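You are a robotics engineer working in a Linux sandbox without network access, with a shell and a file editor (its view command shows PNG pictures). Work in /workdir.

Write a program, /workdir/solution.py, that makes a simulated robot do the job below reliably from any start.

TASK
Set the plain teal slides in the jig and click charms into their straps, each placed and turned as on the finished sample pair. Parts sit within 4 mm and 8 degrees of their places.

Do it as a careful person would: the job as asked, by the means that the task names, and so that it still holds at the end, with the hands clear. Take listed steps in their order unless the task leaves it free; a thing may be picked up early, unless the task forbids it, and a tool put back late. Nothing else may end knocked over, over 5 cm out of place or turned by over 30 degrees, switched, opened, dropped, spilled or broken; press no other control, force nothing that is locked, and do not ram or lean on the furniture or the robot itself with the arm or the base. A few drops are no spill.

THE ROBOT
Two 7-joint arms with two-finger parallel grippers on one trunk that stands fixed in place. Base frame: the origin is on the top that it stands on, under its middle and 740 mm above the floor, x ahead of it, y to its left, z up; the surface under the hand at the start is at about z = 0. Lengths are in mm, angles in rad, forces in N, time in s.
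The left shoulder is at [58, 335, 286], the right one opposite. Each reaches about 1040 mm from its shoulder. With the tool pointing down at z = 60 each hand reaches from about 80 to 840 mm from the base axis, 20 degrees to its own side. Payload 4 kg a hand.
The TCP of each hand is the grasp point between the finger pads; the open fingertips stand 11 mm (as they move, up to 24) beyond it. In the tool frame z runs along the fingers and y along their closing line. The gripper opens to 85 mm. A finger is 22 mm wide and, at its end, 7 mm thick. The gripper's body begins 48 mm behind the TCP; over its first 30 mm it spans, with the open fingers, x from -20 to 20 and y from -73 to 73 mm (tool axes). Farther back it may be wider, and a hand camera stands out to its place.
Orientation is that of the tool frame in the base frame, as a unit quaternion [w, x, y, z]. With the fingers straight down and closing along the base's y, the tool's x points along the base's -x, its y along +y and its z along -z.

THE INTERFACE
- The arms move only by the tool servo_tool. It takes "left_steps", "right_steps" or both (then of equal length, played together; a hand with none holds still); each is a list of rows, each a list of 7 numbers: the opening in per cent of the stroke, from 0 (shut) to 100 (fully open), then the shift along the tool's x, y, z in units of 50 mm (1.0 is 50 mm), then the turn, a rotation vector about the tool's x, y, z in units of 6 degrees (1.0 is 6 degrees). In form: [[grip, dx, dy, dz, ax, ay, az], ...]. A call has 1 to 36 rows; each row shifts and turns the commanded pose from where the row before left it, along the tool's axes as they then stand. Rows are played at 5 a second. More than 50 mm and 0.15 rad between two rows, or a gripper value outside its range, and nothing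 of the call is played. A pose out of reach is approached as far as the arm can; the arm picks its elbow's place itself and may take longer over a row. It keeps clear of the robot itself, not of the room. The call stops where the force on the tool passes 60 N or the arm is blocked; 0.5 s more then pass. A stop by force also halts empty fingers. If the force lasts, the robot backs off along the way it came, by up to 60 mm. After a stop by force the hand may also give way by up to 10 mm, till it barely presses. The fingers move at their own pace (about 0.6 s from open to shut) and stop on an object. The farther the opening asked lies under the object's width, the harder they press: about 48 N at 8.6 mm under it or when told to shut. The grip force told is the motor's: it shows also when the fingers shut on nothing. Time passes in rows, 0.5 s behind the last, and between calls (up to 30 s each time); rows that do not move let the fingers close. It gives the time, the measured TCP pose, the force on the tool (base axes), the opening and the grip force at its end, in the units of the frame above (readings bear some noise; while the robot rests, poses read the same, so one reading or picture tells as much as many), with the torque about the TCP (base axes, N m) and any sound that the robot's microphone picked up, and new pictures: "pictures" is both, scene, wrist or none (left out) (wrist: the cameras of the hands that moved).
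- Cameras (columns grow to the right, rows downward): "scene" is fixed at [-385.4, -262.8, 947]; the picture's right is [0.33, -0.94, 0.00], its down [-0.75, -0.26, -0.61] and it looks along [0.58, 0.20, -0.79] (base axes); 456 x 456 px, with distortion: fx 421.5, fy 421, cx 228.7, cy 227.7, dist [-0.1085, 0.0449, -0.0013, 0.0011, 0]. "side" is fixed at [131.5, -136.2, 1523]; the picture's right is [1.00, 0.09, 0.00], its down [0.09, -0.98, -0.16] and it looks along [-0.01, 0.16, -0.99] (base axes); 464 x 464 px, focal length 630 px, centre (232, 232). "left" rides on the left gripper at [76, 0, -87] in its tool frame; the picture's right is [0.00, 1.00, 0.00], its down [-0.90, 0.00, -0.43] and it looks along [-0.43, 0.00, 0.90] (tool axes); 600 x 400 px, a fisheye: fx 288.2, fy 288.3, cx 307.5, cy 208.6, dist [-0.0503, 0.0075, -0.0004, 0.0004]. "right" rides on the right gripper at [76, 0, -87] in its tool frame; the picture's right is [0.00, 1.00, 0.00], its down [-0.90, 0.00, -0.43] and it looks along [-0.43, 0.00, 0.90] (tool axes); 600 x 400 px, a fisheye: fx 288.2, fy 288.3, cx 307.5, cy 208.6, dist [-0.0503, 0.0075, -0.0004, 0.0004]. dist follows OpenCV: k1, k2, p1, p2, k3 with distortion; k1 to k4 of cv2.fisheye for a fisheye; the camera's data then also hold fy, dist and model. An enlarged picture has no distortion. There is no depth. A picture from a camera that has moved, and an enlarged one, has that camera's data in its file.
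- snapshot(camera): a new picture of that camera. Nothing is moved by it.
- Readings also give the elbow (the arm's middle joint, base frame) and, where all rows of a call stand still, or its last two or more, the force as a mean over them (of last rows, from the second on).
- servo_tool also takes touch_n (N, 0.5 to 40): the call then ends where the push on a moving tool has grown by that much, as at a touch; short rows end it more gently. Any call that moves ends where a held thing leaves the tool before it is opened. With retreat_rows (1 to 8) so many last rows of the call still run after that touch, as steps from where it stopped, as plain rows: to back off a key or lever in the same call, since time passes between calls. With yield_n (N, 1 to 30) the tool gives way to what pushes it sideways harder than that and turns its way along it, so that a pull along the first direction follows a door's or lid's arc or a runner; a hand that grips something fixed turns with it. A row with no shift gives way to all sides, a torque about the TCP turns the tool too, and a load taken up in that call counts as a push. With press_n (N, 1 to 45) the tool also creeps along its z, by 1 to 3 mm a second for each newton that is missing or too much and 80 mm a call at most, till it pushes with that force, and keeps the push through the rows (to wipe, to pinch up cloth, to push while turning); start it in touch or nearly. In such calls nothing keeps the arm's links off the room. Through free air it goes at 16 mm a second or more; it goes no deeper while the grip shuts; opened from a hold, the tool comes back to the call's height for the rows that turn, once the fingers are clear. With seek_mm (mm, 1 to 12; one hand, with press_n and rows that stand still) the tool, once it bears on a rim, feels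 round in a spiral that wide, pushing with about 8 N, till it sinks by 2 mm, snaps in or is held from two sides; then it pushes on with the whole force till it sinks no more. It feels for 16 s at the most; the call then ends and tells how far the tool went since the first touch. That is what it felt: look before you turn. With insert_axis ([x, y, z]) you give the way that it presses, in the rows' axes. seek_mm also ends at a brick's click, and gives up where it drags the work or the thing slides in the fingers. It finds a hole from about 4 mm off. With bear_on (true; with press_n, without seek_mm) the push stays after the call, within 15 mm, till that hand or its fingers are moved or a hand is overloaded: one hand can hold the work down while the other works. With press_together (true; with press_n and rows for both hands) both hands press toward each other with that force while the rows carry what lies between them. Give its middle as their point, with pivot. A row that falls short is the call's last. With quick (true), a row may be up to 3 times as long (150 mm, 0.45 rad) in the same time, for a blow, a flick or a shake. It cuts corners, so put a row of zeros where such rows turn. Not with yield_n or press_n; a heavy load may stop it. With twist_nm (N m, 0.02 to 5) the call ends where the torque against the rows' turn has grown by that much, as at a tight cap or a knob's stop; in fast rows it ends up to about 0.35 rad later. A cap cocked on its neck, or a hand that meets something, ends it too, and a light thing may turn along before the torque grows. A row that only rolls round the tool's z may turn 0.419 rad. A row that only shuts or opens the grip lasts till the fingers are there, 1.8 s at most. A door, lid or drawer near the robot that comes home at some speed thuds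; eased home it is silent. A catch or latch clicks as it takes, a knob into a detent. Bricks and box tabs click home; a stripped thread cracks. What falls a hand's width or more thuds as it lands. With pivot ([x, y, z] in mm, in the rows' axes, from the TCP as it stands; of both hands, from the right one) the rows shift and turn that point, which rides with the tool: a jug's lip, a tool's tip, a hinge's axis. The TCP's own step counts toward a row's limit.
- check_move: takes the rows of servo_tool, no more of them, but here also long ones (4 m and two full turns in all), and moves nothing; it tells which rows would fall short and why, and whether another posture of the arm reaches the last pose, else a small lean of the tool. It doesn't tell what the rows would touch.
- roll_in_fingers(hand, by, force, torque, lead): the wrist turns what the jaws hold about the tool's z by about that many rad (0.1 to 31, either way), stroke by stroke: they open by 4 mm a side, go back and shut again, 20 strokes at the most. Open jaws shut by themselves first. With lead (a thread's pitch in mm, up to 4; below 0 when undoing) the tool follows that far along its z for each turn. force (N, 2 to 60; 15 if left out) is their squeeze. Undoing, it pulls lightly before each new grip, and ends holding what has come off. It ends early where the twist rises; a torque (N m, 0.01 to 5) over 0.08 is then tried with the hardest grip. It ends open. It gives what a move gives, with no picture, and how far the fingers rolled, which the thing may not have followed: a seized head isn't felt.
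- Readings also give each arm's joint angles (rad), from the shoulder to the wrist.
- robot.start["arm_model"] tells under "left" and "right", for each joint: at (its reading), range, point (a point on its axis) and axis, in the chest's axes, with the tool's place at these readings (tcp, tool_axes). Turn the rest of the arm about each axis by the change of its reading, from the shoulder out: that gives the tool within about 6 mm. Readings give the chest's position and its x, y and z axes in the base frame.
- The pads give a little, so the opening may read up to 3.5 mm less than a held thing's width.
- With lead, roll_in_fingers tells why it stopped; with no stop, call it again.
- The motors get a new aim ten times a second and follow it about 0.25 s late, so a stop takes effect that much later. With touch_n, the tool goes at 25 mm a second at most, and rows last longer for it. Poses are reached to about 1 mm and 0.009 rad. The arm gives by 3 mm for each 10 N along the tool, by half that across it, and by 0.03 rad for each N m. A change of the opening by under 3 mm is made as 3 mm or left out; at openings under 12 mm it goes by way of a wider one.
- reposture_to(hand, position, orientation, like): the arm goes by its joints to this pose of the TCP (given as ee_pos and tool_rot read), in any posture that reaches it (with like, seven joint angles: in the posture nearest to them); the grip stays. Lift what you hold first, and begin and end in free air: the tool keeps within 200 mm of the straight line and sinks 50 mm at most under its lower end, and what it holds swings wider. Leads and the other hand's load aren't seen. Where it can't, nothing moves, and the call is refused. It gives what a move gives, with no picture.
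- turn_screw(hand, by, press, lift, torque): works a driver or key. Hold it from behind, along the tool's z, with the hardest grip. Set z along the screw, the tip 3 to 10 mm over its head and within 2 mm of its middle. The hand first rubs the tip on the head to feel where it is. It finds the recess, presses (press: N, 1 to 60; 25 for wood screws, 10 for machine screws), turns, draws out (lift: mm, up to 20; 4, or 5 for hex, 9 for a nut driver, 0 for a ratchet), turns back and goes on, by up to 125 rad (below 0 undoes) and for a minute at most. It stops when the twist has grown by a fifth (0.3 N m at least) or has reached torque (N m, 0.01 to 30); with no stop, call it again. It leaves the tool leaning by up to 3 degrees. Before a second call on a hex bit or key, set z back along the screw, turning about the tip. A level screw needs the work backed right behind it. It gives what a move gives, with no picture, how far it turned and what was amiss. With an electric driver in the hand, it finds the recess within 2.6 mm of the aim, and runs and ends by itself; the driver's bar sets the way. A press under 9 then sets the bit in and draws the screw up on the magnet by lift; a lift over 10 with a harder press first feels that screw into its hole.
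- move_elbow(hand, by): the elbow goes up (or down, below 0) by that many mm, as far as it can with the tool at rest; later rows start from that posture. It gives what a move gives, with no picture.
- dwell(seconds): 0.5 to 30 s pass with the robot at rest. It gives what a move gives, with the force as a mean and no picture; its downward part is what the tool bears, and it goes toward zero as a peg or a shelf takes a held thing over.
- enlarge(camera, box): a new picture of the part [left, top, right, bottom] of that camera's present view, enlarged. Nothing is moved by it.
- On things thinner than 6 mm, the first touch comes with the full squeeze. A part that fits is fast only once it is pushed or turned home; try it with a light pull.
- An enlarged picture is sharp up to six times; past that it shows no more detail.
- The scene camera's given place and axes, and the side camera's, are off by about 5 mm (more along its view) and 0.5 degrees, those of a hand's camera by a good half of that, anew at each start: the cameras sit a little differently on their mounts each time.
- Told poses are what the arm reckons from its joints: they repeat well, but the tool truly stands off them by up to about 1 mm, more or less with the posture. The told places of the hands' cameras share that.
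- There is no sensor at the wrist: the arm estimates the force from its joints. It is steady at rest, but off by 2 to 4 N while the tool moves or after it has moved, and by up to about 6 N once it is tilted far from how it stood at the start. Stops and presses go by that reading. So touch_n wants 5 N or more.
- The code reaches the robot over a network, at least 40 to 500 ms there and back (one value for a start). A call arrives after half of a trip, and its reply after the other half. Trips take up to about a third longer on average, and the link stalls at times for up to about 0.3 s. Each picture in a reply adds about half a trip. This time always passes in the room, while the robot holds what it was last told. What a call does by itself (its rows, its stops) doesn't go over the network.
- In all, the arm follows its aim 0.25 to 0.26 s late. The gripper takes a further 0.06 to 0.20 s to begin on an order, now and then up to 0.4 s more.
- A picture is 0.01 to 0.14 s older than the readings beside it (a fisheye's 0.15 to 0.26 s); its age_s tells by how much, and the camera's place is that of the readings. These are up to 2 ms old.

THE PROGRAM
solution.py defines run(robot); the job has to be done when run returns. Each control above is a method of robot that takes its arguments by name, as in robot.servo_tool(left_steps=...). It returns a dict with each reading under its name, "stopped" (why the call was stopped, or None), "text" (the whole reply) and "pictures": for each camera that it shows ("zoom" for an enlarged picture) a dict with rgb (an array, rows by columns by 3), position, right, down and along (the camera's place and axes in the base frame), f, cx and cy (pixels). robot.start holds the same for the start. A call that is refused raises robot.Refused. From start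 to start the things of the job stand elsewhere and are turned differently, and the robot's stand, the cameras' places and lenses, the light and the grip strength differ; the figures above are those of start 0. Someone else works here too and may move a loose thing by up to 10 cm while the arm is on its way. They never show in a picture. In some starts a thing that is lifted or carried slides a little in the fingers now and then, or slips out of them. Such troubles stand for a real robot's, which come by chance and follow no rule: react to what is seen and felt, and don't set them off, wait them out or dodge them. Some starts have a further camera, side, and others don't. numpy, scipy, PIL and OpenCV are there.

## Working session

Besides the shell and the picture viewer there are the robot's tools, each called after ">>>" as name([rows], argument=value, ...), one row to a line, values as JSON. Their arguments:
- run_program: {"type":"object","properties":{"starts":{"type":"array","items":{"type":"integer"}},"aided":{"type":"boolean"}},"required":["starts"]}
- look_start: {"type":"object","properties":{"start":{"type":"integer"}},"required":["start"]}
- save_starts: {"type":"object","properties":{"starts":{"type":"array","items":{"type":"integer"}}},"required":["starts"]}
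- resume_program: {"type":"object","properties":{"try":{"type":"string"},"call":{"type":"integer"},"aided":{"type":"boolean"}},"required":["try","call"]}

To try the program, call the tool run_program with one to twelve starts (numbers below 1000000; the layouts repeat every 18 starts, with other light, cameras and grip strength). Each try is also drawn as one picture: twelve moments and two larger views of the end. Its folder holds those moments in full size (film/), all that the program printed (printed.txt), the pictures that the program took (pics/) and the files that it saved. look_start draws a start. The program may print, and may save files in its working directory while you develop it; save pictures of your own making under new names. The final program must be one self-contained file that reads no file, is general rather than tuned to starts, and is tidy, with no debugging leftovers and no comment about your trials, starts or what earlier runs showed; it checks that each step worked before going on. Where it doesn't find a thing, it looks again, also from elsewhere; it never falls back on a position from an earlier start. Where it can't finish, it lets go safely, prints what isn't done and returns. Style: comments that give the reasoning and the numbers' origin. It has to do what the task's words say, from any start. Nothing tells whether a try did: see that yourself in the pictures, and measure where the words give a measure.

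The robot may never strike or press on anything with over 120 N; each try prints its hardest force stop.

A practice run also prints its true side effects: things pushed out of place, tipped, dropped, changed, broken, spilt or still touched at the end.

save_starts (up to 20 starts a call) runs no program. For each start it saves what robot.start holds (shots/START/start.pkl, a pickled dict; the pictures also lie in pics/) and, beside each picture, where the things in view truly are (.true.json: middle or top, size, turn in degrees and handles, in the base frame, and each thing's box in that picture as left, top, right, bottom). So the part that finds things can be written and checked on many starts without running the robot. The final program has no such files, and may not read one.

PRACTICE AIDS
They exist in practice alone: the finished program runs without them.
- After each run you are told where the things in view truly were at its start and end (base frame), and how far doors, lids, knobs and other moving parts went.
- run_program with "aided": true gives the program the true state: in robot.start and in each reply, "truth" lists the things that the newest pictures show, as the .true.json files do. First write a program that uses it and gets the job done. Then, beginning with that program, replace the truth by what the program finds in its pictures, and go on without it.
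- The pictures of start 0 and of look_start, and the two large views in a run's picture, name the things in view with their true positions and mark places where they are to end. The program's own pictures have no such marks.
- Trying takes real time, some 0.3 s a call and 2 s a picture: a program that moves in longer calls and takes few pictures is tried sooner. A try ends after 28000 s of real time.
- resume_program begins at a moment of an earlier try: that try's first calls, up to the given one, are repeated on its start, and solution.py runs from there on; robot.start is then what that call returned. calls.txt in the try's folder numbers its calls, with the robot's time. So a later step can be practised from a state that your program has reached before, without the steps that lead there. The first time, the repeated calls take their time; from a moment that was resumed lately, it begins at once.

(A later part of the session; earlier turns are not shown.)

```bash
cd /workdir && cat dev/p6_survey.py dev/p7_plan.py
```

```text
# ---------------------------------------------------------------------------------------------
# Finding things.  Colour and size suggest a place; a close look then has to confirm it.
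# ---------------------------------------------------------------------------------------------

FINE, COARSE = 2, 4     # mm a cell, on the maps for charms and for larger things


def colour(hue=(-60, 300), saturation=(0, 1), brightness=(0.3, 9)):
    """A test for a range of colours, as View.hsv gives them."""
    return lambda *hsv: np.all([(low <= c) & (c <= high) for c, (low, high)
                                in zip(hsv, (hue, saturation, brightness))], 0)


TABLE = colour(saturation=(0, 0.25), brightness=(0.55, 9))


def flower_like(hue, saturation, brightness):
    """A flower has just the table's colour.  Its yellow eye tells it best; else the shadow round it."""
    def around(image, radius):
        return np.array([np.roll(image, by, (0, 1)) for by in np.round(circle(radius / FINE, n=12)).astype(int)])

    white = TABLE(hue, saturation, brightness)
    eye = colour((20, 55), (0.5, 1), (0.45, 9))(hue, saturation, brightness) & (around(white, 7.5).mean(0) > 0.9)
    shadow = around(cv2.erode(brightness, np.ones((3, 3))), 12)
    depth = np.minimum(np.median(around(brightness, 6), 0) - np.sort(shadow, 0)[-3],
                       np.median(around(brightness, 20) - shadow, 0))
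    shaded = np.clip(depth / 0.15, 0, 0.85) * (cv2.blur(np.float32(saturation < 0.25), (7, 7)) > 0.9)
    return cv2.dilate(np.maximum(eye, shaded * (around(white, 6).mean(0) > 0.9)), np.ones((5, 5)))


# How a thing looks from above: the colour, size and height of what stands out, the score that
# it usually gets, and how far that part is at least from any other thing.
Cue = namedtuple("Cue", "name test size z usual room")
CUES = {cue.name: cue for cue in (
    Cue("jig", colour((25, 46), (0.22, 0.56)), (244, 240), Jig.TOP, 0.75, 40),
    Cue("rack", colour(saturation=(0, 0.3), brightness=(0.22, 0.6)), (256, 110), Rack.TOP, 0.9, 40),
    Cue("slide", colour((150, 200), (0.28, 1)), (216, 84), 30, 0.65, 25),
    Cue("sign", colour((-25, 15), (0.15, 1), (0.4, 9)), (124, 24), 68, 0.58, 40),
    Cue("heart", colour((-12, 9), (0.58, 1), (0.42, 9)), (16, 16), 10, 0.55, 3),
    Cue("flower", flower_like, (10, 10), 12, 1.0, 3),
    Cue("star", colour((36, 60), (0.56, 1)), (16, 16), 10, 0.4, 3),
    Cue("fish", colour((10, 29), (0.58, 1)), (14, 14), 10, 0.7, 3))}


@lru_cache(maxsize=None)
def matches(view, cue):
    """Rows [x, y, z, yaw, score], the best first.

    The score is the share of the cue's colour inside its size, less the share round it.
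    """
    cell = FINE if cue.name in SHAPES else COARSE
    xs, ys = np.arange(-100, 900, cell), np.arange(-900, 900, cell)
    places = at_height(grid(xs, ys), cue.z)
    mask = cue.test(*view.hsv(places.reshape(len(xs), -1, 3))).astype(np.float32)
    half = np.array(cue.size) / 2
    n = int((norm(half) + 12) / cell)
    offsets = grid(*[np.arange(-n, n + 1) * cell] * 2)
    yaws, scores = rad(np.arange(0, 180, 6) if cell == COARSE else [0]), []
    for yaw in yaws:
        d = box_distance(offsets @ turn(EZ, yaw)[:2, :2], -half, half).reshape(2 * n + 1, -1)
        inside, around = d <= 0, (d > 3) & (d < 12)
        scores.append(cv2.filter2D(mask, -1, inside / inside.sum() - around / around.sum()).ravel())
    rows = np.column_stack([places, yaws[np.argmax(scores, 0)], np.max(scores, 0) / cue.usual])
    rows = rows[rows[:, 4] > 0.25]
    return rows[np.argsort(-rows[:, 4])[:3000]]


# A close view may show no table to measure colours against, so these ranges allow for a cast.
BODIES = {"heart": colour((-18, 10), (0.45, 1), (0, 1)), "flower": colour(saturation=(0, 0.4), brightness=(0, 1)),
          "star": colour((33, 64), (0.45, 1), (0, 1)), "fish": colour((10, 33), (0.45, 1), (0, 1))}
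EYE = colour((20, 62), (0.4, 1), (0, 1))


def coloured(shape, pose, view):
    """Whether a view shows a charm's colour inside its outline, and a flower's eye on its face."""
    def share(test, points):
        return test(*view.hsv(carry(pose, points)[None], white=255)).mean()

    facing = unit(view.eye - pos(pose)) @ pose[:3, 2] > 0.3
    if shape.name == "flower" and facing and share(EYE, shape.face(0.2)) < 0.5:
        return False
    return share(BODIES[shape.name], shape.face(0.75) - MIDDLE) > 0.5


class Missing(Trouble):
    """A thing was looked for everywhere in vain."""


class Survey:
    """Looks for things with the hand cameras, and enters them in the room."""

    # Looks that together cover what the hands can reach; each shows 400 mm of the table.
    TILES = at_height(grid((110, 400, 690), np.arange(-600, 601, 300)), 0)

    def __init__(self, room, hands):
        self.room, self.hands = room, hands
        self.bases = []     # things that a charm may lie on; the jig comes first
        self.start_afresh()

    def start_afresh(self):
        """Once a thing has moved, the old pictures mislead."""
        self.views, self.refuted, self.tiles = [], {}, {}
        matches.cache_clear()

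    def make_way(self, hand):
        for other in self.hands:
            if other is not hand and not other.load:
                other.park()

    def look(self, point, radius, distance, count=1, others=()):
        """Pictures of a ball from as many directions, by the hand that has it easier."""
        def effort(hand):
            return abs(norm((point - hand.arm.shoulder)[:2]) - 400) + 120 * hand.parked

        for hand in sorted(self.hands, key=effort):
            with suppress(Trouble):
                self.make_way(hand)
                views = []
                for _ in range(count):
                    views.append(hand.inspect(point, radius, distance, [*others, *views]))
                return views
        raise Trouble("neither hand can look at a place")

    def scan(self, point, radius, distance, others=()):
        """A wide look that is kept for the search.  It also shows where the table is bare."""
        view, = self.look(point, radius, distance, others=others)
        self.views.append(view)
        self.room.set_free(TABLE(*view.hsv(Room.CELLS)))
        return view

    def unexplained(self, view, cue, rows):
        """The matches that no known thing accounts for, and their lines of sight from the top down."""
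        sight = (view.eye - rows[:, :3]) / (view.eye[2] - cue.z)
        rays = rows[:, None, :3] + sight[:, None] * (np.arange(100, 9, -5) - cue.z)[:, None]
        bases = self.bases if cue.name in SHAPES else self.bases[:1] if cue.name == "slide" else ()
        free = self.room.distance(rays, (*self.hands, *bases)).min(1) > cue.room if len(rows) else []
        return rows[free], rays[free]

    def suggest(self, cue, least, near, reach):
        """The best match in any view that is still open, as a point and a yaw; or None."""
        best, score = None, least
        for view in self.views:
            rows = matches(view, cue)
            rows = rows[(rows[:, 4] > score) & (norm(rows[:, :2] - near[:2]) < reach)]
            for point in self.refuted.setdefault(cue, []):
                rows = rows[norm(rows[:, :2] - point[:2]) > max(14, cue.size[0] / 2)]
            rows, rays = self.unexplained(view, cue, rows)
            if len(rows):
                point, (yaw, score) = rows[0, :3], rows[0, 3:]
                for base in self.bases if cue.name in SHAPES else ():   # it may lie on one of these
                    if (d := base.distance_to(rays[0])).min() < 1:
                        point = max(point, rays[0, np.argmax(d < 7)], key=lambda p: p[2])
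                best = point, yaw
        return best

    def find(self, name, confirm, near):
        """Looks about until confirm(point, yaw) accepts a suggestion, and returns what that gives.

        It takes the nearest tiles one by one, less choosy with each, and then the first of them
        again from other directions.
        """
        cue, order = CUES[name], np.argsort(norm(self.TILES - near))
        for step, tile in enumerate([*order[:9], *order[:4], None]):
            for _ in range(2 if step < 3 else 1):
                if spot := self.suggest(cue, max(0.35, 0.75 - 0.08 * step), near, 470 + 20 * step):
                    with suppress(Trouble):
                        return confirm(*spot)
                    self.refuted[cue].append(spot[0])
            if step == 8:
                self.refuted[cue] = []
            taken = self.tiles.setdefault(tile, [])
            if tile is not None and len(taken) <= step // 9:
                with suppress(Trouble):
                    taken.append(self.scan(self.TILES[tile], 200, 450, taken))
        raise Missing(f"no {name} is to be seen")

    def closer(self, name, point, others=()):
        """A close look at a large thing, and the best match in it."""
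        cue = CUES[name]
        radius = max(140, norm(np.array(cue.size)) / 2 + 25)
        view = self.scan(point, radius, 2.2 * radius, others)
        rows = matches(view, cue)
        rows, _ = self.unexplained(view, cue, rows[norm(rows[:, :2] - point[:2]) < cue.size[0] / 2])
        if not len(rows):
            raise Trouble(f"no {name} there")
        return view, rows[0]

    def fit_flat(self, name, edges, point, others=()):
        """The poses in which a large thing may stand there, on the table or on the jig."""
        view, match = self.closer(name, point, others)
        on_jig = name == "slide" and self.bases[0].distance_to(match[None, :3] * (1, 1, 0)) < 1
        return view, search_flat(edges, view, match[:3], Jig.TOP if on_jig else 0)

    def jig_at(self, point, _):
        """Other work has a jig too, but this one's rims are white."""
        jig = Jig(np.eye(4))
        view, ((jig.pose, share), *_) = self.fit_flat("jig", jig.edges, point)
        _, saturation, brightness = view.hsv(carry(jig.pose, np.array(jig.rims(-jig.RIM_WIDTH / 2))))
        if share < 0.6 or np.median(saturation) > 0.25 or np.median(brightness) < 0.55:
            raise Trouble("not the jig")
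        self.bases.append(jig)
        return self.room.add(jig)

    def rack_at(self, point, _):
        rack = Rack(np.eye(4))
        view, ((rack.pose, share), *_) = self.fit_flat("rack", rack.edges, point)
        if share < 0.5 or not view.shows(carry(rack.pose, rack.edges()[:, :3])).all():
            raise Trouble("not the rack")
        heads = carry(rack.pose, rack.HOLES + HEAD * EZ)[:, None] + at_height(circle(6), 0)
        _, saturation, brightness = view.hsv(heads)
        rack.taken = np.mean((saturation > 0.35) | (brightness > 0.75), 1) > 0.4
        self.bases.append(rack)
        return self.room.add(rack)

    def slide_at(self, point, _):
        """A slide is known by the word on its heel; a finished one has charms over its holes."""
        views = []
        for _ in range(2):      # a steep look may hide the word behind the strap or the lip
            view, fits = self.fit_flat("slide", Slide(np.eye(4)).edges, point, views)
            views.append(view)
            for pose, _ in fits:
                if side := Slide(pose).read_foot(view):
                    heads = carry(pose, HOLES + HEAD * EZ)[:, None] + at_height(circle(6), 0)
                    return self.room.add(Slide(pose, side, CUES["slide"].test(*view.hsv(heads)).mean() < 0.4))
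        raise Trouble("not a slide")

    def sign_at(self, point, _):
        """Colour gives the red word's place, and its direction to about 10 degrees."""
        views = []
        for _ in range(2):      # one look may only graze the card
            view, match = self.closer("sign", point, views)
            views.append(view)
            yaws = match[3] + rad(grid((-90, 90), np.arange(-12, 13, 2)).sum(1))
            sign = max(map(Sign, flat_pose(*match[:2], 0, yaws)), key=lambda sign: sign.read(view))
            note("sign", pos(sign.pose), deg(yaw_of(sign.pose)), sign.read(view))
            if sign.read(view) > 0.55:
                return self.room.add(sign)
        raise Trouble("not the sign")

    def settle(self, shape, pose, views):
        """Moves a charm along the views until it rests on something; also gives how unlikely that is.

        Two views tell its distance to about 2.5 mm.  The table's height is known to 0.5 mm, and
        the other things to 1.5 mm; a peg may be in one of their holes.
        """
        steps = np.arange(-5, 5.1, 0.5)
        poses = moved(pose, np.outer(steps, unit(sum(view.eye - pos(pose) for view in views))))
        skin = carry(poses, shape.skin)
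        table, things = skin[..., 2].min(1) / 0.5, self.room.distance(skin, self.hands) / 1.5
        sunk = np.minimum(table, things[:, shape.skin[:, 2] >= 0].min(1)).clip(max=0)
        afloat = np.minimum(table, things.min(1)).clip(min=0)
        cost = sunk ** 2 + afloat ** 2 + (steps / 2.5) ** 2
        cost[self.room.distance(carry(poses, MIDDLE[None]), self.hands)[:, 0] < 2] = np.inf     # known already
        return poses[np.argmin(cost)], cost.min()

    def charm_at(self, shape, point, _):
        """Two close views give a charm's pose.

        Colour puts its middle up to 12 mm off.  By chance, up to half of the edges find a match.
        """
        views, best, score = self.look(point, 32, 225, 2), None, 0.0
        for centre in point + at_height([(0, 0), *circle(9, n=5)], 0):
            for pose, share in search_charm(shape, views, centre):
                if share > max(0.55, score) and all(coloured(shape, pose, view) for view in views):
                    pose, cost = self.settle(shape, pose, views)
                    if cost < 6 and share - 0.03 * cost > score:
                        best, score = pose, share - 0.03 * cost
            if score > 0.9:     # seen edge-on, even a wrong turn may fit nearly this well
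                break
        note("charm", shape.name, point, round(score, 2), *(() if best is None else (pos(best), best[:3, 2])))
        if best is None:
            raise Trouble(f"no {shape.name} there")
        return self.room.add(Charm(shape, best))

    def read_strap(self, pose):
        """The charms in the holes of a slide with that pose; if one is unclear, from elsewhere."""
        def likeliest(hole, pair):
            return max(((share * all(coloured(shape, fit, view) for view in pair), Charm(shape, fit))
                        for shape in SHAPES.values()
                        for fit, share in search_charm(shape, pair, hole, upright=True)),
                       key=lambda option: option[0])

        holes, views, best, most = carry(pose, HOLES + MIDDLE), [], None, 0.55
        for _ in range(3):
            with suppress(Trouble):
                views += self.look(holes.mean(0), 46, 200, 2, views)
                shares, charms = zip(*(likeliest(hole, views[-2:]) for hole in holes))
                note("strap", np.array(shares) * 100, *charms)
                if min(shares) > most:
                    best, most = charms, min(shares)
            if most > 0.7:      # a fish that faces the wrong way can match 0.6 of its edges
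                break
        if best is None:
            raise Trouble("the charms on a strap can't be made out")
        return best

    def read_sample(self, sample):
        """For each hole: the charm's shape, and its pose on the slide."""
        charms = self.read_strap(moved(sample.pose, MAT * EZ))
        # The row of its charms tells the slide's turn better than its outline does.
        places = np.array([pos(self.room.add(charm).pose) for charm in charms])
        (xx, xy), (yx, yy) = (HOLES - HOLES.mean(0)).T[:2] @ places[:, :2]
        yaw = np.arctan2(xy - yx, xx + yy)
        note("sample", [(c.shape.name, round(float(deg(yaw_of(c.pose) - yaw)), 1)) for c in charms], deg(yaw))
        return [(charm.shape, flat_pose(*hole, yaw_of(charm.pose) - yaw))
                for charm, hole in zip(charms, HOLES)]


# ---------------------------------------------------------------------------------------------
# Planning how to hold a charm
# ---------------------------------------------------------------------------------------------

LIFT = 30.0         # things are lifted straight up by this much, which frees a peg and clears a rim
FLIPS = np.array([np.eye(4), flat_pose(0, 0, 0, np.pi)])    # the camera on either side

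# A way to move a thing: the tool's pose in the thing's frame, the thing's width there and how much
# less the fingers may shut to, and the thing's poses on the way.
Hold = namedtuple("Hold", "score hand pose width give places")


@lru_cache(maxsize=None)
def finger_skin(width):
    """Balls of no size on the space that the fingers sweep when they close on that width."""
    boxes = gripper_boxes(width)[:4] + np.array([[[0, 0, 0], [0, SPARE / 2, 0]],
                                                 [[0, -SPARE / 2, 0], [0, 0, 0]]] * 2)
    return at_height(np.vstack([box_skin(*box, 4.5) for box in boxes]), 0)


class Grip:
    """One way of taking a charm, with all the places that the pads may have on it.

    R is the tool's attitude in the charm's frame.  contacts are the lines that the pads touch,
    each that long.  margin tells for each pose how far it may be off: 2 mm of every line must be
    well inside the pad, whose tip is rounded over its last millimetre.
    """

    PLACES = grid(np.arange(-10.0, 11), np.arange(0.0, 13))     # across the pad, and from its tip

    def __init__(self, R, width, contacts, length, flaw=0.0, give=3.5):
        centre = contacts.mean((0, 1))
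        across, depth = self.PLACES.T[:, :, None, None]
        x, _, z = np.moveaxis((contacts - centre) @ R, -1, 0)
        inside = np.minimum(PAD_HALF - np.abs(x + across), depth - z - 1)
        self.margin = np.clip(inside / 2.5, 0, 1).mean(-1).min(-1) * length - 2
        offsets = np.column_stack([self.PLACES[:, 0], 0 * self.margin, fingertip(width) - self.PLACES[:, 1]])
        self.poses = pose_of(R, centre - offsets @ R.T)
        self.R, self.width, self.flaw, self.give = R, width, flaw, give


def rolled(closing, rolls):
    """Tool attitudes that close along a line in the head's plane; roll 0 faces the charm."""
    return turn(closing, rad(rolls)) @ np.column_stack([np.cross(closing, -EZ), closing, -EZ])


def head_grips(shape, most_roll):
    for angle, half in shape.grips.items():
        closing, across = turn(EZ, rad(angle)).T[:2]
        u, v = shape.rim @ closing[:2], shape.rim @ across[:2]
        touched = min((v[u > u.max() - 0.1], v[u < u.min() + 0.1]), key=np.ptp)
        centre = closing * (u.max() + u.min()) / 2 + across * (touched.max() + touched.min()) / 2
        contacts = np.array([np.linspace(0, HEAD * EZ, 12) + centre + s * half * across for s in (-1, 1)])
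        for R in rolled(closing, np.arange(-most_roll, most_roll + 1, 15)):
            yield Grip(R, np.ptp(u), contacts, HEAD, flaw=0.5 * (half == 0))


def peg_grips(pose):
    """Grips that leave the head free for the other hand; one closing line is level."""
    level = unit(np.cross(rot(pose)[2], EZ) + 1e-3 * EX)
    contacts = np.linspace(0, (2 - PEG) * EZ, 12)[None]
    for closing in turn(EZ, rad(np.arange(0, 180, 15))) @ level:
        for R in rolled(closing, [90, 105, 120, 135, 150, -90, -105, -120, -135, -150]):
            grip = Grip(R, 2 * PEG_RADIUS, contacts, PEG - 1.5)
            pads = grid(*gripper_boxes(grip.width)[0].T)
            grip.margin = np.minimum(grip.margin, -carry(grip.poses, pads)[..., 2].max(1))
            yield grip


def pinches(charm):
    """Grips from above on whatever sticks out, good enough to carry a charm out of a corner.

    The farther the two touched points are out of line, the more it will turn as the pads shut.
    """
    for R in rot(charm.pose).T @ turn(EZ, rad(np.arange(0, 180, 10))) @ DOWN:
        across, closing, down = R.T
        u = (charm.skin - MIDDLE) @ closing
        skew = np.cross(charm.skin[u > u.max() - 0.4].mean(0) - charm.skin[u < u.min() + 0.4].mean(0), closing)
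        contacts = MIDDLE + closing * (u.max() + u.min()) / 2 + circle(4, n=12) @ np.array([across, down])
        for lean in turn(closing, rad([0, 20, -20, 40, -40])):
            yield Grip(lean @ R, np.ptp(u), contacts[None], 5, flaw=norm(skew) / 8, give=np.ptp(u) - 4)


class Planner:
    """Finds holds that leave room for the fingers and that an arm can reach."""

    LEAST = 0.5     # mm of margin: the tool comes to rest about this far off its aim
    AMPLE = 2.0     # more margin than this gains nothing

    def __init__(self, room, hands):
        self.room, self.hands = room, hands
        self.rng, self.whim = np.random.default_rng(0), 0.0    # after a failure, choices vary

    def margins(self, grip, place, margin, without):
        """The margins that are left when the charm is at that place."""
        left = np.full(len(margin), -1.0)
        kept = np.flatnonzero(margin > self.LEAST)
        if (rot(place) @ grip.R)[2, 2] < -0.6:      # leaning farther, the hand meets the table
            skin = finger_skin(round(grip.width))
            for balls in (skin[skin[:, 2] == skin[:, 2].max()][::5], skin):     # few points first
                if len(kept):
                    free = self.room.clearance(carry_balls(place @ grip.poses[kept], balls), without, self.AMPLE)
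                    kept, free = kept[free > self.LEAST], free[free > self.LEAST]
            if len(kept):
                left[kept] = np.minimum(margin[kept], free)
        return left

    def holds(self, charm, grips, *stops):
        """Holds that suit one of the places at each stop, the best first."""
        without, found = (charm, *self.hands), []
        for grip in grips:
            ways = [(grip.margin, ())]
            for stop in stops:
                ways = [(self.margins(grip, place, margin, without), (*places, place))
                        for margin, places in ways for place in stop]
                ways = [way for way in ways if way[0].max() > self.LEAST]
            for (margin, places), flip in product(ways, FLIPS):
                i = np.argmax(np.minimum(margin, self.AMPLE) + 0.1 * grip.margin
                              - 0.02 * np.abs(grip.PLACES[:, 0]))
                score = min(margin[i], self.AMPLE) - grip.flaw
                found.append(Hold(score, None, grip.poses[i] @ flip, grip.width, grip.give, places))
        return self.feasible(found, charm)

    def feasible(self, found, thing):
        """Those holds that have room and are in reach, each with its hand; the best first."""
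        roomy, ways_in, holds = [], [], []
        for hold in found:
            tools = np.array(hold.places) @ hold.pose
            way_in = np.concatenate([tools, tools @ shift(0, 0, -thing.STANDOFF)])
            skin = carry_balls(way_in, gripper_skin(round(hold.width + SPARE)))
            if self.room.clearance(skin, (thing, *thing.riders, *self.hands), 1.0).min() > 0:
                lean = np.arccos(np.clip(-tools[:, 2, 2], -1, 1)).sum()
                roomy.append(hold._replace(score=hold.score - 0.7 * lean))
                ways_in.append(np.concatenate([way_in, moved(tools, LIFT * EZ)]))
        for hand in self.hands if roomy else ():
            q, slack = hand.postures(np.concatenate(ways_in), self.hands)
            q, slack = q.reshape(len(roomy), -1, 7), slack.reshape(len(roomy), -1).min(1)
            cost = (2.5 * np.maximum(0.4 - slack, 0) + 0.02 * np.abs(q[:, 0] - hand.q).sum(1)
                    + 0.03 * np.ptp(q, axis=1).sum(1) + self.whim * self.rng.random(len(roomy)))
            holds += [hold._replace(score=hold.score - c, hand=hand)
                      for hold, c, free in zip(roomy, cost, slack) if free > 0.08]
        return sorted(holds, key=lambda hold: -hold.score)

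    def slide_holds(self, slide, *places):
        """A bare slide is taken by the strap's two edges, near its middle and clear of the rims.

        That would squeeze the charms, so with these it is taken across the sole behind the strap.
        """
        if not slide.riders:
            leans = from_rotvec(rad(grid(np.arange(-35, 36, 7), (0, -8, 8), [0]))) @ turn(EZ, np.pi / 2)
            point, width = (np.mean(STRAP_ENDS), 0, STRAP_TOP - 2), STROKE - SPARE
        else:
            leans = from_rotvec(rad(grid((0, -8, 8), np.arange(-40, 11, 10), [0])))
            point, width = (-45, slide.side, Slide.LIP + 1), 70
        grips = (pose_of(leans @ DOWN, point)[:, None] @ FLIPS).reshape(-1, 4, 4)
        return self.feasible([Hold(0, None, grip, width, width - 40, places) for grip in grips], slide)

    def meeting(self, charm, give, take):
        """A pose of the charm at which two hands can hold it at once, or None.

        The hands lean evenly from both sides.  A hold on the thin peg is the least sure one, so
        they meet near the charm and low over the table, where a drop does no harm.
        """
        skins = [gripper_skin(round(hold.width + SPARE)) for hold in (give, take)]
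        way_in = inv(give.pose) @ take.pose @ shift(0, 0, 1) @ pose_of(p=np.outer((0, 0.5, 1), -charm.STANDOFF * EZ))
        points = carry(way_in, skins[1][:, :3]).reshape(-1, 3)
        if np.min(gripper_distance(points, give.width + SPARE) - 3 * np.tile(skins[1][:, 3], 3)) < 0.5:
            return None
        down = unit(give.pose[:3, 2] + take.pose[:3, 2])
        upright = turn(np.cross(down, -EZ) + 1e-6 * EX, np.arccos(-down[2]))
        spots = grid(np.arange(200, 560, 80), np.arange(-480, 481, 80), (60, 110))
        below = self.room.clearance(at_height(spots * (1, 1, 0) + 70 * EZ, 0)[:, None], (charm, *self.hands), 50.0)
        spots = spots[below > 45]
        poses = pose_of((turn(EZ, np.arange(12) * np.pi / 6) @ upright)[:, None], spots).reshape(-1, 4, 4)
        cost = pos(poses)[:, 2] / 100 + norm(pos(poses) - pos(charm.pose)) / 250
        cost, links = cost + self.whim * self.rng.random(len(poses)), []
        for hold in (give, take):
            q, slack = hold.hand.arm.posture(poses @ hold.pose)
            cost += np.where(slack > 0.15, 2 * np.maximum(0.6 - slack, 0), np.inf)
            cost += 4 * np.maximum(q[:, 0] - 1.1, 0)    # swung farther across, an arm gets hemmed in
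            links.append(hold.hand.arm.links(q))
        a, b = links[0][:, :, None], links[1][:, None]
        cost[(norm(a[..., :3] - b[..., :3]) - a[..., 3] - b[..., 3]).min((1, 2)) < 60] = np.inf
        for i in np.argsort(cost)[:min(40, np.isfinite(cost).sum())]:
            if all(self.room.clearance(carry_balls(poses[i] @ hold.pose, skin), (charm, *self.hands)) > 15
                   and self.room.clearance(arm[i], (charm, *hold.hand.stand, *self.hands)) > 15
                   for hold, skin, arm in zip((give, take), skins, links)):
                return poses[i]
        return None

    def handover(self, charm, goals):
        """One hand's hold on the peg, the other's on the head, and where they meet; or None."""
        gives = self.holds(charm, peg_grips(charm.pose), [charm.pose])
        takes = self.holds(charm, head_grips(charm.shape, 0), goals) if gives else []
        pairs = [(give, take) for give in gives for take in takes if give.hand is not take.hand]
        for give, take in sorted(pairs, key=lambda pair: -pair[0].score - pair[1].score)[:60]:
            meeting = self.meeting(charm, give, take)
            if meeting is not None:
                return give, take, meeting
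        return None
```

```bash
cd /workdir && cat dev/p8_job.py
```

```text
# ---------------------------------------------------------------------------------------------
# The job
# ---------------------------------------------------------------------------------------------

class Socket:
    """A hole in a plain slide, with the charm that the sample has there."""

    def __init__(self, slides, side, shape, place):
        self.slides, self.side, self.shape = slides, side, shape
        self.places = place @ flat_pose(0, 0, 0, np.arange(shape.symmetry) * 2 * np.pi / shape.symmetry)
        self.face = edges_of([carry(place, at_height(shape.outline, HEAD))], 1.0)
        self.name = f"the {shape.name} charm on the {Slide.FEET[side].lower()} slide"

    @property
    def goals(self):
        return self.slides[self.side].pose @ self.places

    def offset(self, pose):
        """How far a charm is from its place here, in mm and in degrees."""
        off = inv(self.goals) @ pose
        return norm(pos(off[0])), deg(norm(rotvec(rot(off))).min())

    def distance_to(self, points, far):
        """Once filled it counts as a solid, which goes wherever its slide goes."""
        if self.side not in self.slides:
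            return np.full(len(points), float(far))
        return Charm(self.shape, self.goals[0]).distance_to(points, far)


class Job:
    ATTEMPTS = 6
    PROUD = 1.2     # a peg drops into the strap until the head is this far above it
    LEVEL = (3, 3, 0.01), (1e-4, 1e-4, 0.02)    # how far a thing that stands flat may be off

    def __init__(self, robot):
        self.link, self.room = Link(robot), Room()
        self.hands = [Hand(self.link, self.room, name) for name in ("left", "right")]
        self.survey, self.planner = Survey(self.room, self.hands), Planner(self.room, self.hands)
        self.jig = self.rack = None
        self.slides, self.samples, self.seated = {}, {}, set()      # by side
        self.charms, self.sockets = [], []      # those that are still loose, and still open
        self.filled = {side: [] for side in Slide.FEET}
        self.subject = None     # the thing that is being handled
        self.last_seen = None   # where a thing was that has to be looked for again

    # ---- knowing where things are

    def look_round(self):
        survey = self.survey
        for hand in self.hands:
            hand.park()
        ahead = np.array([330.0, 0, 0])     # the middle of what both hands can reach
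        for hand in self.hands:
            if not hand.calibrate():    # the pads may stand out better against the table
                with suppress(Trouble):
                    survey.make_way(hand)
                    hand.inspect(ahead, 200, 450)
                    hand.calibrate()
        with suppress(Trouble):
            survey.scan(ahead, 400, 480)
        self.jig = survey.find("jig", survey.jig_at, ahead)
        middle = pos(self.jig.pose)
        while len(self.slides) + len(self.samples) < 4:
            self.find_slide(middle)
        for sample in self.samples.values():
            self.room.add(Solid(sample.pose, (-118, -69, 0), (118, 69, MAT)))
        with suppress(Trouble):     # the job can be done without these two
            self.rack = survey.find("rack", survey.rack_at, middle)
        with suppress(Trouble):
            survey.find("sign", survey.sign_at, pos(self.samples[-1].pose))
        for side, sample in self.samples.items():
            self.sockets += [Socket(self.slides, side, *item) for item in survey.read_sample(sample)]
        # Wide shapes go in first, while the fingers have room on the strap.
        self.sockets.sort(key=lambda socket: list(SHAPES).index(socket.shape.name))
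        for shape in SHAPES.values():
            with suppress(Trouble):
                self.find_charms(shape, middle)
        if self.rack:
            for hole in carry(self.rack.pose, Rack.HOLES[self.rack.taken]):
                if self.room.distance(hole[None] + MIDDLE, (self.rack,)) > 0:
                    self.room.add(Rod(hole, hole + (HEAD + 1) * EZ, 15))    # a charm for other work

    def find_slide(self, near):
        slide = self.survey.find("slide", self.survey.slide_at, near)
        if slide.finished and slide.side not in self.samples:
            self.samples[slide.side] = slide
        else:
            self.slides[slide.side], slide.riders = slide, self.filled[slide.side]
            self.find_tilt(self.survey.views[-1], slide)
        note("slide", slide.side, slide.finished, pos(slide.pose), deg(yaw_of(slide.pose)), slide.pose[:3, 2] * 57.3)

    def find_tilt(self, view, slide):
        """Fits a slide anew, now with its charms.  After a slip it may lean on the jig or on its fellow."""
        fits = search_flat(slide.edges, view, pos(slide.pose) + Slide.LIP * EZ, pos(slide.pose)[2])
        level = next((pose for pose, _ in fits if abs(yaw_of(inv(pose) @ slide.pose)) < rad(12)), slide.pose)
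        slide.pose, strap = level, carry(level, HOLES).mean(0)
        sight = (view.eye - strap) / (view.eye - strap)[2]
        most, best = self.refit(view, slide, self.LEVEL), slide.pose
        if self.room.distance(carry(level, slide.skin), (slide, *slide.riders, *self.hands)).min() > 8:
            return
        for tilt in sorted(grid((0, -8, 8, -18, 18), (0, -6, 6, -14, 14), [0]), key=norm):
            if most > 0.7 and norm(tilt) > 11:      # the right pose shows 0.75 to 0.9 of its edges
                break
            R = rot(level) @ from_rotvec(rad(tilt))
            pose = pose_of(R, strap - R @ HOLES.mean(0))
            slide.pose = moved(pose, sight * (pos(level)[2] - carry(pose, slide.skin)[:, 2].min()))
            if (share := self.refit(view, slide, (6, 0.1))) > most + 0.03 and slide.leaning:
                most, best = share, slide.pose
        slide.pose = best

    def loose(self, shape):
        return [charm for charm in self.charms if charm.shape is shape]

    def find_charms(self, shape, near):
        """Finds as many of a shape as the open holes ask for."""
        while len(self.loose(shape)) < sum(socket.shape is shape for socket in self.sockets):
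            self.charms.append(self.survey.find(shape.name, partial(self.survey.charm_at, shape), near))

    def forget(self, thing):
        """A thing that slipped, toppled or was moved has to be found anew."""
        self.last_seen, self.subject = pos(thing.pose) * (1, 1, 0), None
        for known in (self.room.solids, self.survey.bases, self.charms):
            if thing in known:
                known.remove(thing)
        if isinstance(thing, Slide):
            del self.slides[thing.side]
            self.seated.discard(thing.side)

    def look_again(self):
        """Looks round where the lost thing was, farther than the 100 mm that it may have been moved."""
        near = pos(self.jig.pose) if self.last_seen is None else self.last_seen
        self.last_seen = None
        self.survey.start_afresh()
        with suppress(Trouble):
            self.survey.scan(near, 170, 380)
        return near

    def refit(self, view, thing, doubt, edges=None):
        """Corrects a thing's pose by one picture; returns the share of its edges seen, or else 0."""
        # Charms and holes have crisp edges; the rounded ones of the larger things are less sure.
        crisp = isinstance(thing, Charm) or edges is not None
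        reaches = (3, 2, 1.2, 0.7, 0.6) if crisp else (6, 4, 2.5, 1.5, 1.5)
        without = (thing,) if crisp else (thing, *thing.riders)

        def visible(_, pose):
            e = thing.edges(view, pose) if edges is None else edges
            points = carry(pose, e[:, :3])
            sight = points[:, None] + unit(view.eye - points)[:, None] * np.arange(1.5, 90, 2.5)[:, None]
            return e[view.shows(points) & (self.room.distance(sight, without, 5.0).min(1) > 0.4)]

        if len(visible(view, thing.pose)) < 20:     # hidden: what was known has to do
            note("refit", thing, "hidden")
            return 0.5
        pose, share = thing.pose, 0.0
        for aside in [(0, 0), *circle(2.8, n=6)]:   # a fit may lock on to the wrong edges
            start = moved(thing.pose, rot(view.pose)[:, :2] @ aside)
            fit = fit_pose(visible, [view], start, reaches, doubt, thing.pose)
            if fit[1] > share + 0.03:
                pose, share = fit
            if share > 0.8:
                break
        # One picture tells distance poorly, to about 1.5 mm: trust only what goes beyond that.
        if isinstance(thing, Charm):
            ray = unit(pos(pose) - view.eye)
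            pose = moved(pose, -ray * np.clip(0.7 * ray @ (pos(pose) - pos(thing.pose)), -1.5, 1.5))
        note("refit", thing, pos(pose) - pos(thing.pose), deg(rotvec(rot(pose) @ rot(thing.pose).T)), round(share, 2), len(visible(view, pose)), np.array(aside))
        keep(view, visible(view, pose), pose)
        if share <= 0.5:    # no more than chance gives
            return 0.0
        thing.pose = pose
        return share

    def confirm(self, hand, thing):
        """Makes sure that a charm or a slide is where it is thought to be, and how exactly."""
        if isinstance(thing, Charm):
            there = self.refit(hand.look(carry(thing.pose, MIDDLE[None])[0], 24), thing, (2, 0.3))
        else:
            there = self.refit(hand.look(carry(thing.pose, HOLES).mean(0), 70), thing, (4, 0.05))
        if not there:
            raise Trouble(f"the {thing.name} is not where it was")
        if hand.load is thing:
            hand.grasp = inv(hand.pose) @ thing.pose

    # ---- handling

    def take(self, hold, thing):
        hand, self.subject = hold.hand, thing
        hand.width = hold.width
        note("take", thing, hand.name, round(hold.score, 2), "lean", deg(np.arccos(-0.99999 * (thing.pose @ hold.pose)[2, 2])).round(), "width", round(hold.width, 1))
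        self.survey.make_way(hand)
        hand.set_opening(hold.width + SPARE)
        hand.travel(thing.pose @ hold.pose @ shift(0, 0, -thing.STANDOFF))
        self.confirm(hand, thing)
        goal = thing.pose @ hold.pose
        hand.go_straight(goal @ shift(0, 0, -thing.STANDOFF / 2))
        if (short := hand.feel_to(goal)) > 2.5:
            raise Trouble(f"the fingers met something {short:.1f} mm short of the {thing.name}")
        for opening in thing.SQUEEZES:
            hand.set_opening(opening)
            if hand.read("gripper_force") > 15:
                break
        note("shut", short, hand.gap, hand.read("gripper_force"))
        if not (hand.holding and hold.width - hold.give < hand.gap < hold.width + 3.5):
            raise Trouble(f"the fingers shut to {hand.gap:.1f} mm on the {thing.name}")
        hand.load, hand.grasp = thing, inv(hand.pose) @ thing.pose

    def pick_up(self, hold, thing):
        """Takes a thing and lifts it; returns where it was."""
        self.take(hold, thing)
        place = thing.pose
        hold.hand.go_straight(moved(hold.hand.pose, LIFT * EZ), step=10)
        return place

    def release(self, hand):
        back = shift(0, 0, -hand.load.STANDOFF)
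        hand.let_go()
        hand.go_straight(hand.pose @ back, step=12)

    def set_down(self, hand):
        """Lays what a hand holds on another free part of the table, in easy reach of both arms."""
        thing = hand.load
        attitude = turn(EZ, yaw_of(thing.pose)) if isinstance(thing, Slide) else rot(thing.pose)
        skin = thing.skin @ attitude.T
        spots = grid(np.arange(140, 600, 30), np.arange(-600, 601, 30), [0.0])
        room = self.room.distance(spots, (*hand.cargo, *self.hands), 200.0) - norm(skin[:, :2]).max()
        way = norm((spots - pos(thing.pose))[:, :2])
        off_reach = [np.abs(norm((spots - other.arm.shoulder)[:, :2]) - 450) for other in self.hands]
        strain = (3, 0.5) @ np.sort(off_reach, 0)      # one arm at least has to have it easy
        cost = np.where((room > 20) & (way > 100), (way + strain) / 400 - np.minimum(room, 75) / 20, np.inf)
        for i in np.argsort(cost)[:12]:
            poses = pose_of(turn(EZ, np.arange(8) * np.pi / 4) @ attitude, spots[i] - skin[:, 2].min() * EZ)
            tools = moved(poses @ inv(hand.grasp), 20 * EZ)
            q, slack = hand.postures(tools)
            good = (slack > 0.1) & (hand.clearance(tools) > 12)
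            if good.any():
                with suppress(NoWay):
                    hand.travel(tools[good][np.argmin(np.abs(q[good] - hand.q).sum(1))])
                    break
        hand.feel_to(moved(hand.pose, -EZ * (carry(thing.pose, thing.skin)[:, 2].min() + 1)))
        self.release(hand)
        self.forget(thing)

    # ---- the slides

    def pocket(self, side):
        """Where a slide should be.  The arm gives as it presses, which drags the slide away from
        the robot by about 0.3 mm a charm; so it starts that much nearer."""
        return moved(self.jig.pocket(side), -0.3 * (len(HOLES) - len(self.filled[side])) * EX)

    def misfit(self, slide):
        """A slide's pose in its pocket.  One picture shows both, so the camera's errors cancel."""
        self.subject, slide.pose = slide, flat_pose(*pos(slide.pose)[:2], Jig.TOP, yaw_of(slide.pose))
        view, = self.survey.look(pos(slide.pose) + Slide.LIP * EZ, 135, 300)
        if not (self.refit(view, slide, self.LEVEL) and self.refit(view, self.jig, self.LEVEL)):
            raise Trouble(f"the {slide.name} is not to be seen in its pocket")
        self.subject = None
        off = inv(self.pocket(slide.side)) @ slide.pose
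        note("misfit", slide, pos(off), deg(yaw_of(off)), "abs", pos(slide.pose), pos(self.jig.pose))
        return off

    def slide_hold(self, slide, *places):
        """The best hold that also suits those places, or else one that only takes the slide."""
        holds = self.planner.slide_holds(slide, slide.pose, *places) or self.planner.slide_holds(slide, slide.pose)
        if not holds:
            raise Trouble(f"no hand reaches the {slide.name}")
        return holds[0]

    def move_slide(self, slide, off):
        """Lifts a slide into its pocket, by its misfit if that is known; True if it went down into it."""
        hold = self.slide_hold(slide, self.pocket(slide.side))
        hand, start = hold.hand, self.pick_up(hold, slide)
        if len(hold.places) == 1:       # the other hand has to finish this
            self.set_down(hand)
            return False
        goal = hold.places[1] if off is None else flat_pose(*pos(start)[:2], Jig.TOP, yaw_of(start)) @ inv(off)
        hand.travel(moved(goal, LIFT * EZ) @ inv(hand.grasp))
        slide.squash = 1.0 if slide.riders else hand.gap / np.ptp(STRAP_ENDS)
        self.confirm(hand, slide)
        slide.squash = 1.0
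        tool = goal @ inv(hand.grasp)
        hand.go_straight(moved(tool, 9 * EZ), step=10)
        short = hand.feel_to(moved(tool, -3 * EZ))
        note("seat short", short)
        self.release(hand)
        slide.pose, self.subject = goal, None
        return short < 5.5      # on the rim it stands 5 mm higher

    def nudge(self, slide):
        """Shifts a slide on the pocket's floor; not being lifted, it can't be dropped."""
        hold, motion = self.slide_hold(slide), self.pocket(slide.side) @ inv(slide.pose)
        self.take(hold, slide)
        hold.hand.feel_to(motion @ hold.hand.pose)
        self.release(hold.hand)
        slide.pose, self.subject = self.pocket(slide.side), None

    def seat(self, side):
        """Sets a slide in its pocket.  That has some play, so a look has to find it in the middle."""
        down, marks = True, np.vstack([HOLES, np.zeros(3)])
        for allowed in np.linspace(2.4, 3.2, 7):    # of the job's 4 mm; a look errs by about 0.7
            while side not in self.slides:
                self.find_slide(self.look_again())
            slide, off = self.slides[side], None
            error = norm(carry(slide.pose, marks) - carry(self.pocket(side), marks)).max()
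            if error < 12 and not slide.leaning:
                off = self.misfit(slide)
                error = norm(carry(off, marks) - marks).max()
            if off is None or not down or error > 6:
                down = self.move_slide(slide, off)
            elif error > allowed:
                self.nudge(slide)
            else:
                self.seated.add(side)
                if slide not in self.survey.bases:
                    self.survey.bases.append(slide)
                return
        raise Trouble(f"the {Slide.FEET[side].lower()} slide won't sit in its pocket")

    # ---- the charms

    def insert(self, hand, base, goal):
        """Stands the held charm in a hole of a strap or of the rack."""
        charm, place, snaps = hand.load, inv(base.pose) @ goal, self.link.snaps
        hand.travel(moved(goal, LIFT * EZ) @ inv(hand.grasp))
        self.confirm(hand, charm)
        view = hand.look(pos(goal), 52)
        if not self.refit(view, base, self.LEVEL, base.RINGS):
            if base is not self.rack:
                self.seated.discard(base.side)
            raise Trouble("the hole is not where it was")
        # The peg's tip finds the hole from 1.5 mm off.  A miss is likeliest along the line of sight.
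        sight = unit((pos(goal) - view.eye) * (1, 1, 0))
        for aside in [np.zeros(3), *(turn(EZ, rad([0, 180, 60, 240, 120, 300])) @ sight * 2.4)]:
            tool = moved(base.pose @ place, aside) @ inv(hand.grasp)
            hand.go_straight(moved(tool, (PEG + 4) * EZ), step=10)
            short = hand.feel_to(tool)
            if PEG - 3 < short < PEG - 0.5:     # the tip is in, and its taper rubs on the rim
                note("insert rubs", short)
                short = hand.feel_to(tool, force=14)
            note("insert short", short, hand.read("force"), aside)
            if short < PEG - 3:
                break
            hand.go_straight(moved(hand.pose, 6 * EZ))
        else:
            raise Trouble(f"the {charm.name} missed its hole")
        self.release(hand)
        charm.snapped = self.link.snaps > snaps     # a light fit may go home at once
        charm.pose = moved(base.pose @ place, EZ * self.PROUD * (base is not self.rack))
        self.confirm(hand, charm)
        self.subject = None

    def rack_places(self):
        """Upright poses in the rack's roomiest holes."""
        if not self.rack:
            return []
        holes = carry(self.rack.pose, Rack.HOLES)
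        room = self.room.distance(holes + 30 * EZ, (self.rack, *self.hands), 90.0)
        free = self.room.distance(holes + MIDDLE, (self.rack, *self.hands)) > 20
        best = [i for i in np.argsort(-room) if free[i]][:3]
        return list(pose_of(turn(EZ, np.arange(8) * np.pi / 4)[:, None], holes[best]).reshape(-1, 4, 4))

    def in_rack(self, charm):
        return charm.pose[2, 2] > 0.95 and norm(carry(self.rack.pose, Rack.HOLES) - pos(charm.pose)).min() < 4

    def hand_over(self, charm, give, take, meeting):
        self.pick_up(give, charm)
        give.hand.travel(meeting @ inv(give.hand.grasp))
        self.take(take, charm)
        self.release(give.hand)
        give.hand.park()

    def bring(self, socket, charms):
        """Takes one of these charms to the socket, or else a step nearer to it."""
        planner, shape = self.planner, socket.shape
        targets = [(self.slides[socket.side], socket.goals), (self.rack, self.rack_places())]

        def best(options):
            return max(options, key=lambda option: option[0].score, default=None)

        for base, goals in targets:
            loose = [c for c in charms if base is not self.rack or not self.in_rack(c)]
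            if option := best((hold, c) for c in loose for hold in planner.holds(c, head_grips(shape, 45), [c.pose], goals)[:1]):
                hold, charm = option
                note("plan: direct to", base)
                self.pick_up(hold, charm)
                return self.insert(hold.hand, base, hold.places[1])
        for (base, goals), charm in product(targets, charms):
            if plan := planner.handover(charm, goals):
                note("plan: handover to", base)
                self.hand_over(charm, *plan)
                return self.insert(plan[1].hand, base, plan[1].places[0])
        if option := best((hold, c) for c in charms for hold in planner.holds(c, pinches(c), [c.pose])[:1]):
            note("plan: relocate")
            self.pick_up(*option)
            return self.set_down(option[0].hand)
        self.survey.scan(pos(charms[0].pose), 240, 450)     # bare table beside it may give the hand more room
        raise Trouble(f"the fingers find no room round the {shape.name} charm")

    def press(self, charm):
        """Pushes a charm home with shut fingertips, by steps, until it snaps."""
        level = pose_of(p=carry(charm.pose, (HEAD + EMBLEM) * EZ[None])[0])
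        tools = pose_of(turn(EZ, np.arange(12) * np.pi / 6) @ DOWN, fingertip(0) * EZ)
        holds = self.planner.feasible([Hold(0, None, tool, 0, 0, [moved(level, 3 * EZ)]) for tool in tools], charm)
        if not holds:
            raise Trouble(f"no hand can press the {charm.name}")
        hold = max(holds, key=lambda hold: hold.score - min(1, hold.hand.error(level @ hold.pose) / 200))
        hand, touch, snaps, self.subject = hold.hand, level @ hold.pose, self.link.snaps, charm
        self.survey.make_way(hand)
        hand.width = 0.0
        hand.set_opening(0)
        hand.travel(moved(touch, 12 * EZ))
        hand.feel_to(moved(touch, -3 * EZ))
        for force in (20, 28, 36, 45):      # push fits take 5 to 45 N
            if self.link.snaps <= snaps:
                hand.play(hand.aim[None], rest=5, press_n=force)
                note("press", force, (pos(hand.pose) - pos(touch)).round(1), hand.read("force"), self.link.snaps - snaps)
        # The aim has crept on below the tool, so part of the way back only takes up the slack.
        hand.play(straight(hand.aim, moved(hand.aim, 50 * EZ), 10), rest=1)
        if self.link.snaps <= snaps:
            raise Trouble(f"the {charm.name} did not click")
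        self.subject = None

    def fill(self, socket):
        for _ in range(12):
            if socket.side not in self.seated:
                self.seat(socket.side)
            if self.last_seen is not None or not self.loose(socket.shape):
                with suppress(Missing) if self.loose(socket.shape) else nullcontext():
                    self.find_charms(socket.shape, self.look_again())
            charms = self.loose(socket.shape)
            near = [charm for charm in charms if socket.offset(charm.pose)[0] < 20]
            if near:
                distance, angle = socket.offset(near[0].pose)
                note("offset", round(distance, 1), round(angle, 1))
                if distance < 3.5 and angle < 5:
                    if not near[0].snapped:
                        self.press(near[0])
                    self.charms.remove(near[0])
                    self.sockets.remove(socket)
                    self.room.solids[self.room.solids.index(near[0])] = socket
                    self.filled[socket.side].append(socket)
                    return
            self.bring(socket, near or charms)
        raise Trouble(f"{socket.name} won't sit right")

    # ---- the whole

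    def recover(self):
        """After a mishap: nothing stays in the hands, and nothing is taken for known."""
        for hand in sorted(self.hands, key=lambda hand: hand.load is not None):
            for _ in range(2):
                with suppress(Trouble):
                    if hand.load and hand.holding:
                        self.set_down(hand)
            with suppress(Trouble):
                if not hand.parked and hand.clearance(hand.pose[None])[0] < 15:
                    hand.let_go()
                    hand.go_straight(hand.pose @ shift(0, 0, -45))
            hand.load = None
        if self.subject:
            self.forget(self.subject)

    def persist(self, step, *arguments):
        for attempt in range(self.ATTEMPTS):
            self.planner.whim = 0.6 * attempt
            try:
                return step(*arguments)
            except Trouble as trouble:
                print(f"Setback: {trouble}.")
                self.recover()
                if isinstance(trouble, Missing):
                    return

    def press_again(self):
        """If a charm was heard to pop out, they are pressed in turn; True once all have snapped."""
        filled = sum(self.filled.values(), [])
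        for socket in filled:
            if self.link.snaps < len(filled) and socket.side in self.seated:
                with suppress(Trouble):
                    self.press(Charm(socket.shape, socket.goals[0]))
                self.subject = None
        return self.link.snaps >= len(filled)

    def check(self, side):
        """Compares a finished slide with its sample, by the job's 4 mm and 8 degrees."""
        if len(self.filled[side]) < len(HOLES):
            return
        charms = self.survey.read_strap(self.slides[side].pose)
        for socket in self.filled[side]:
            # Two views tell height only to about 2.5 mm; the click has vouched for that.
            poses = [flat_pose(*pos(charm.pose)[:2], pos(socket.goals)[0, 2], yaw_of(charm.pose))
                     for charm in charms if charm.shape is socket.shape]
            note("check", socket.shape.name, np.array([socket.offset(pose) for pose in poses]))
            if not any(distance < 4 and angle < 8 for distance, angle in map(socket.offset, poses)):
                yield f"{socket.name} is not as on the sample"

    def work(self):
        """Does what can be done, and returns what is left."""
        self.look_round()
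        # The nearer slide goes first, so that the other one need not be carried over it.
        sides = sorted(self.slides, key=lambda side: norm(pos(self.slides[side].pose) - pos(self.jig.pose)))
        for side in sides:
            self.persist(self.seat, side)
        for socket in self.sockets * 2:     # what fails at first may succeed once other charms are gone
            if socket in self.sockets:
                note("=====", socket.name)
                self.persist(self.fill, socket)
        self.seated.clear()     # the pegs may have shifted the slides
        for side in sides:
            self.persist(self.seat, side)
        left = [] if self.press_again() else ["a charm has popped out again"]
        left += [f"the {Slide.FEET[side].lower()} slide is not in the jig" for side in sides if side not in self.seated]
        left += [f"{socket.name} is not clicked in" for socket in self.sockets]
        return left + [fault for side in self.seated for fault in self.check(side)]


def run(robot):
    job, left = Job(robot), ["the job was broken off"]
    try:
        left = job.work()
    except Trouble as trouble:
        left = [f"the job was broken off, as {trouble}"]
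    finally:
        job.recover()
        for hand in job.hands:
            hand.park()
        print("Not done: " + "; ".join(left) + "." if left else "Both slides are finished.")
```

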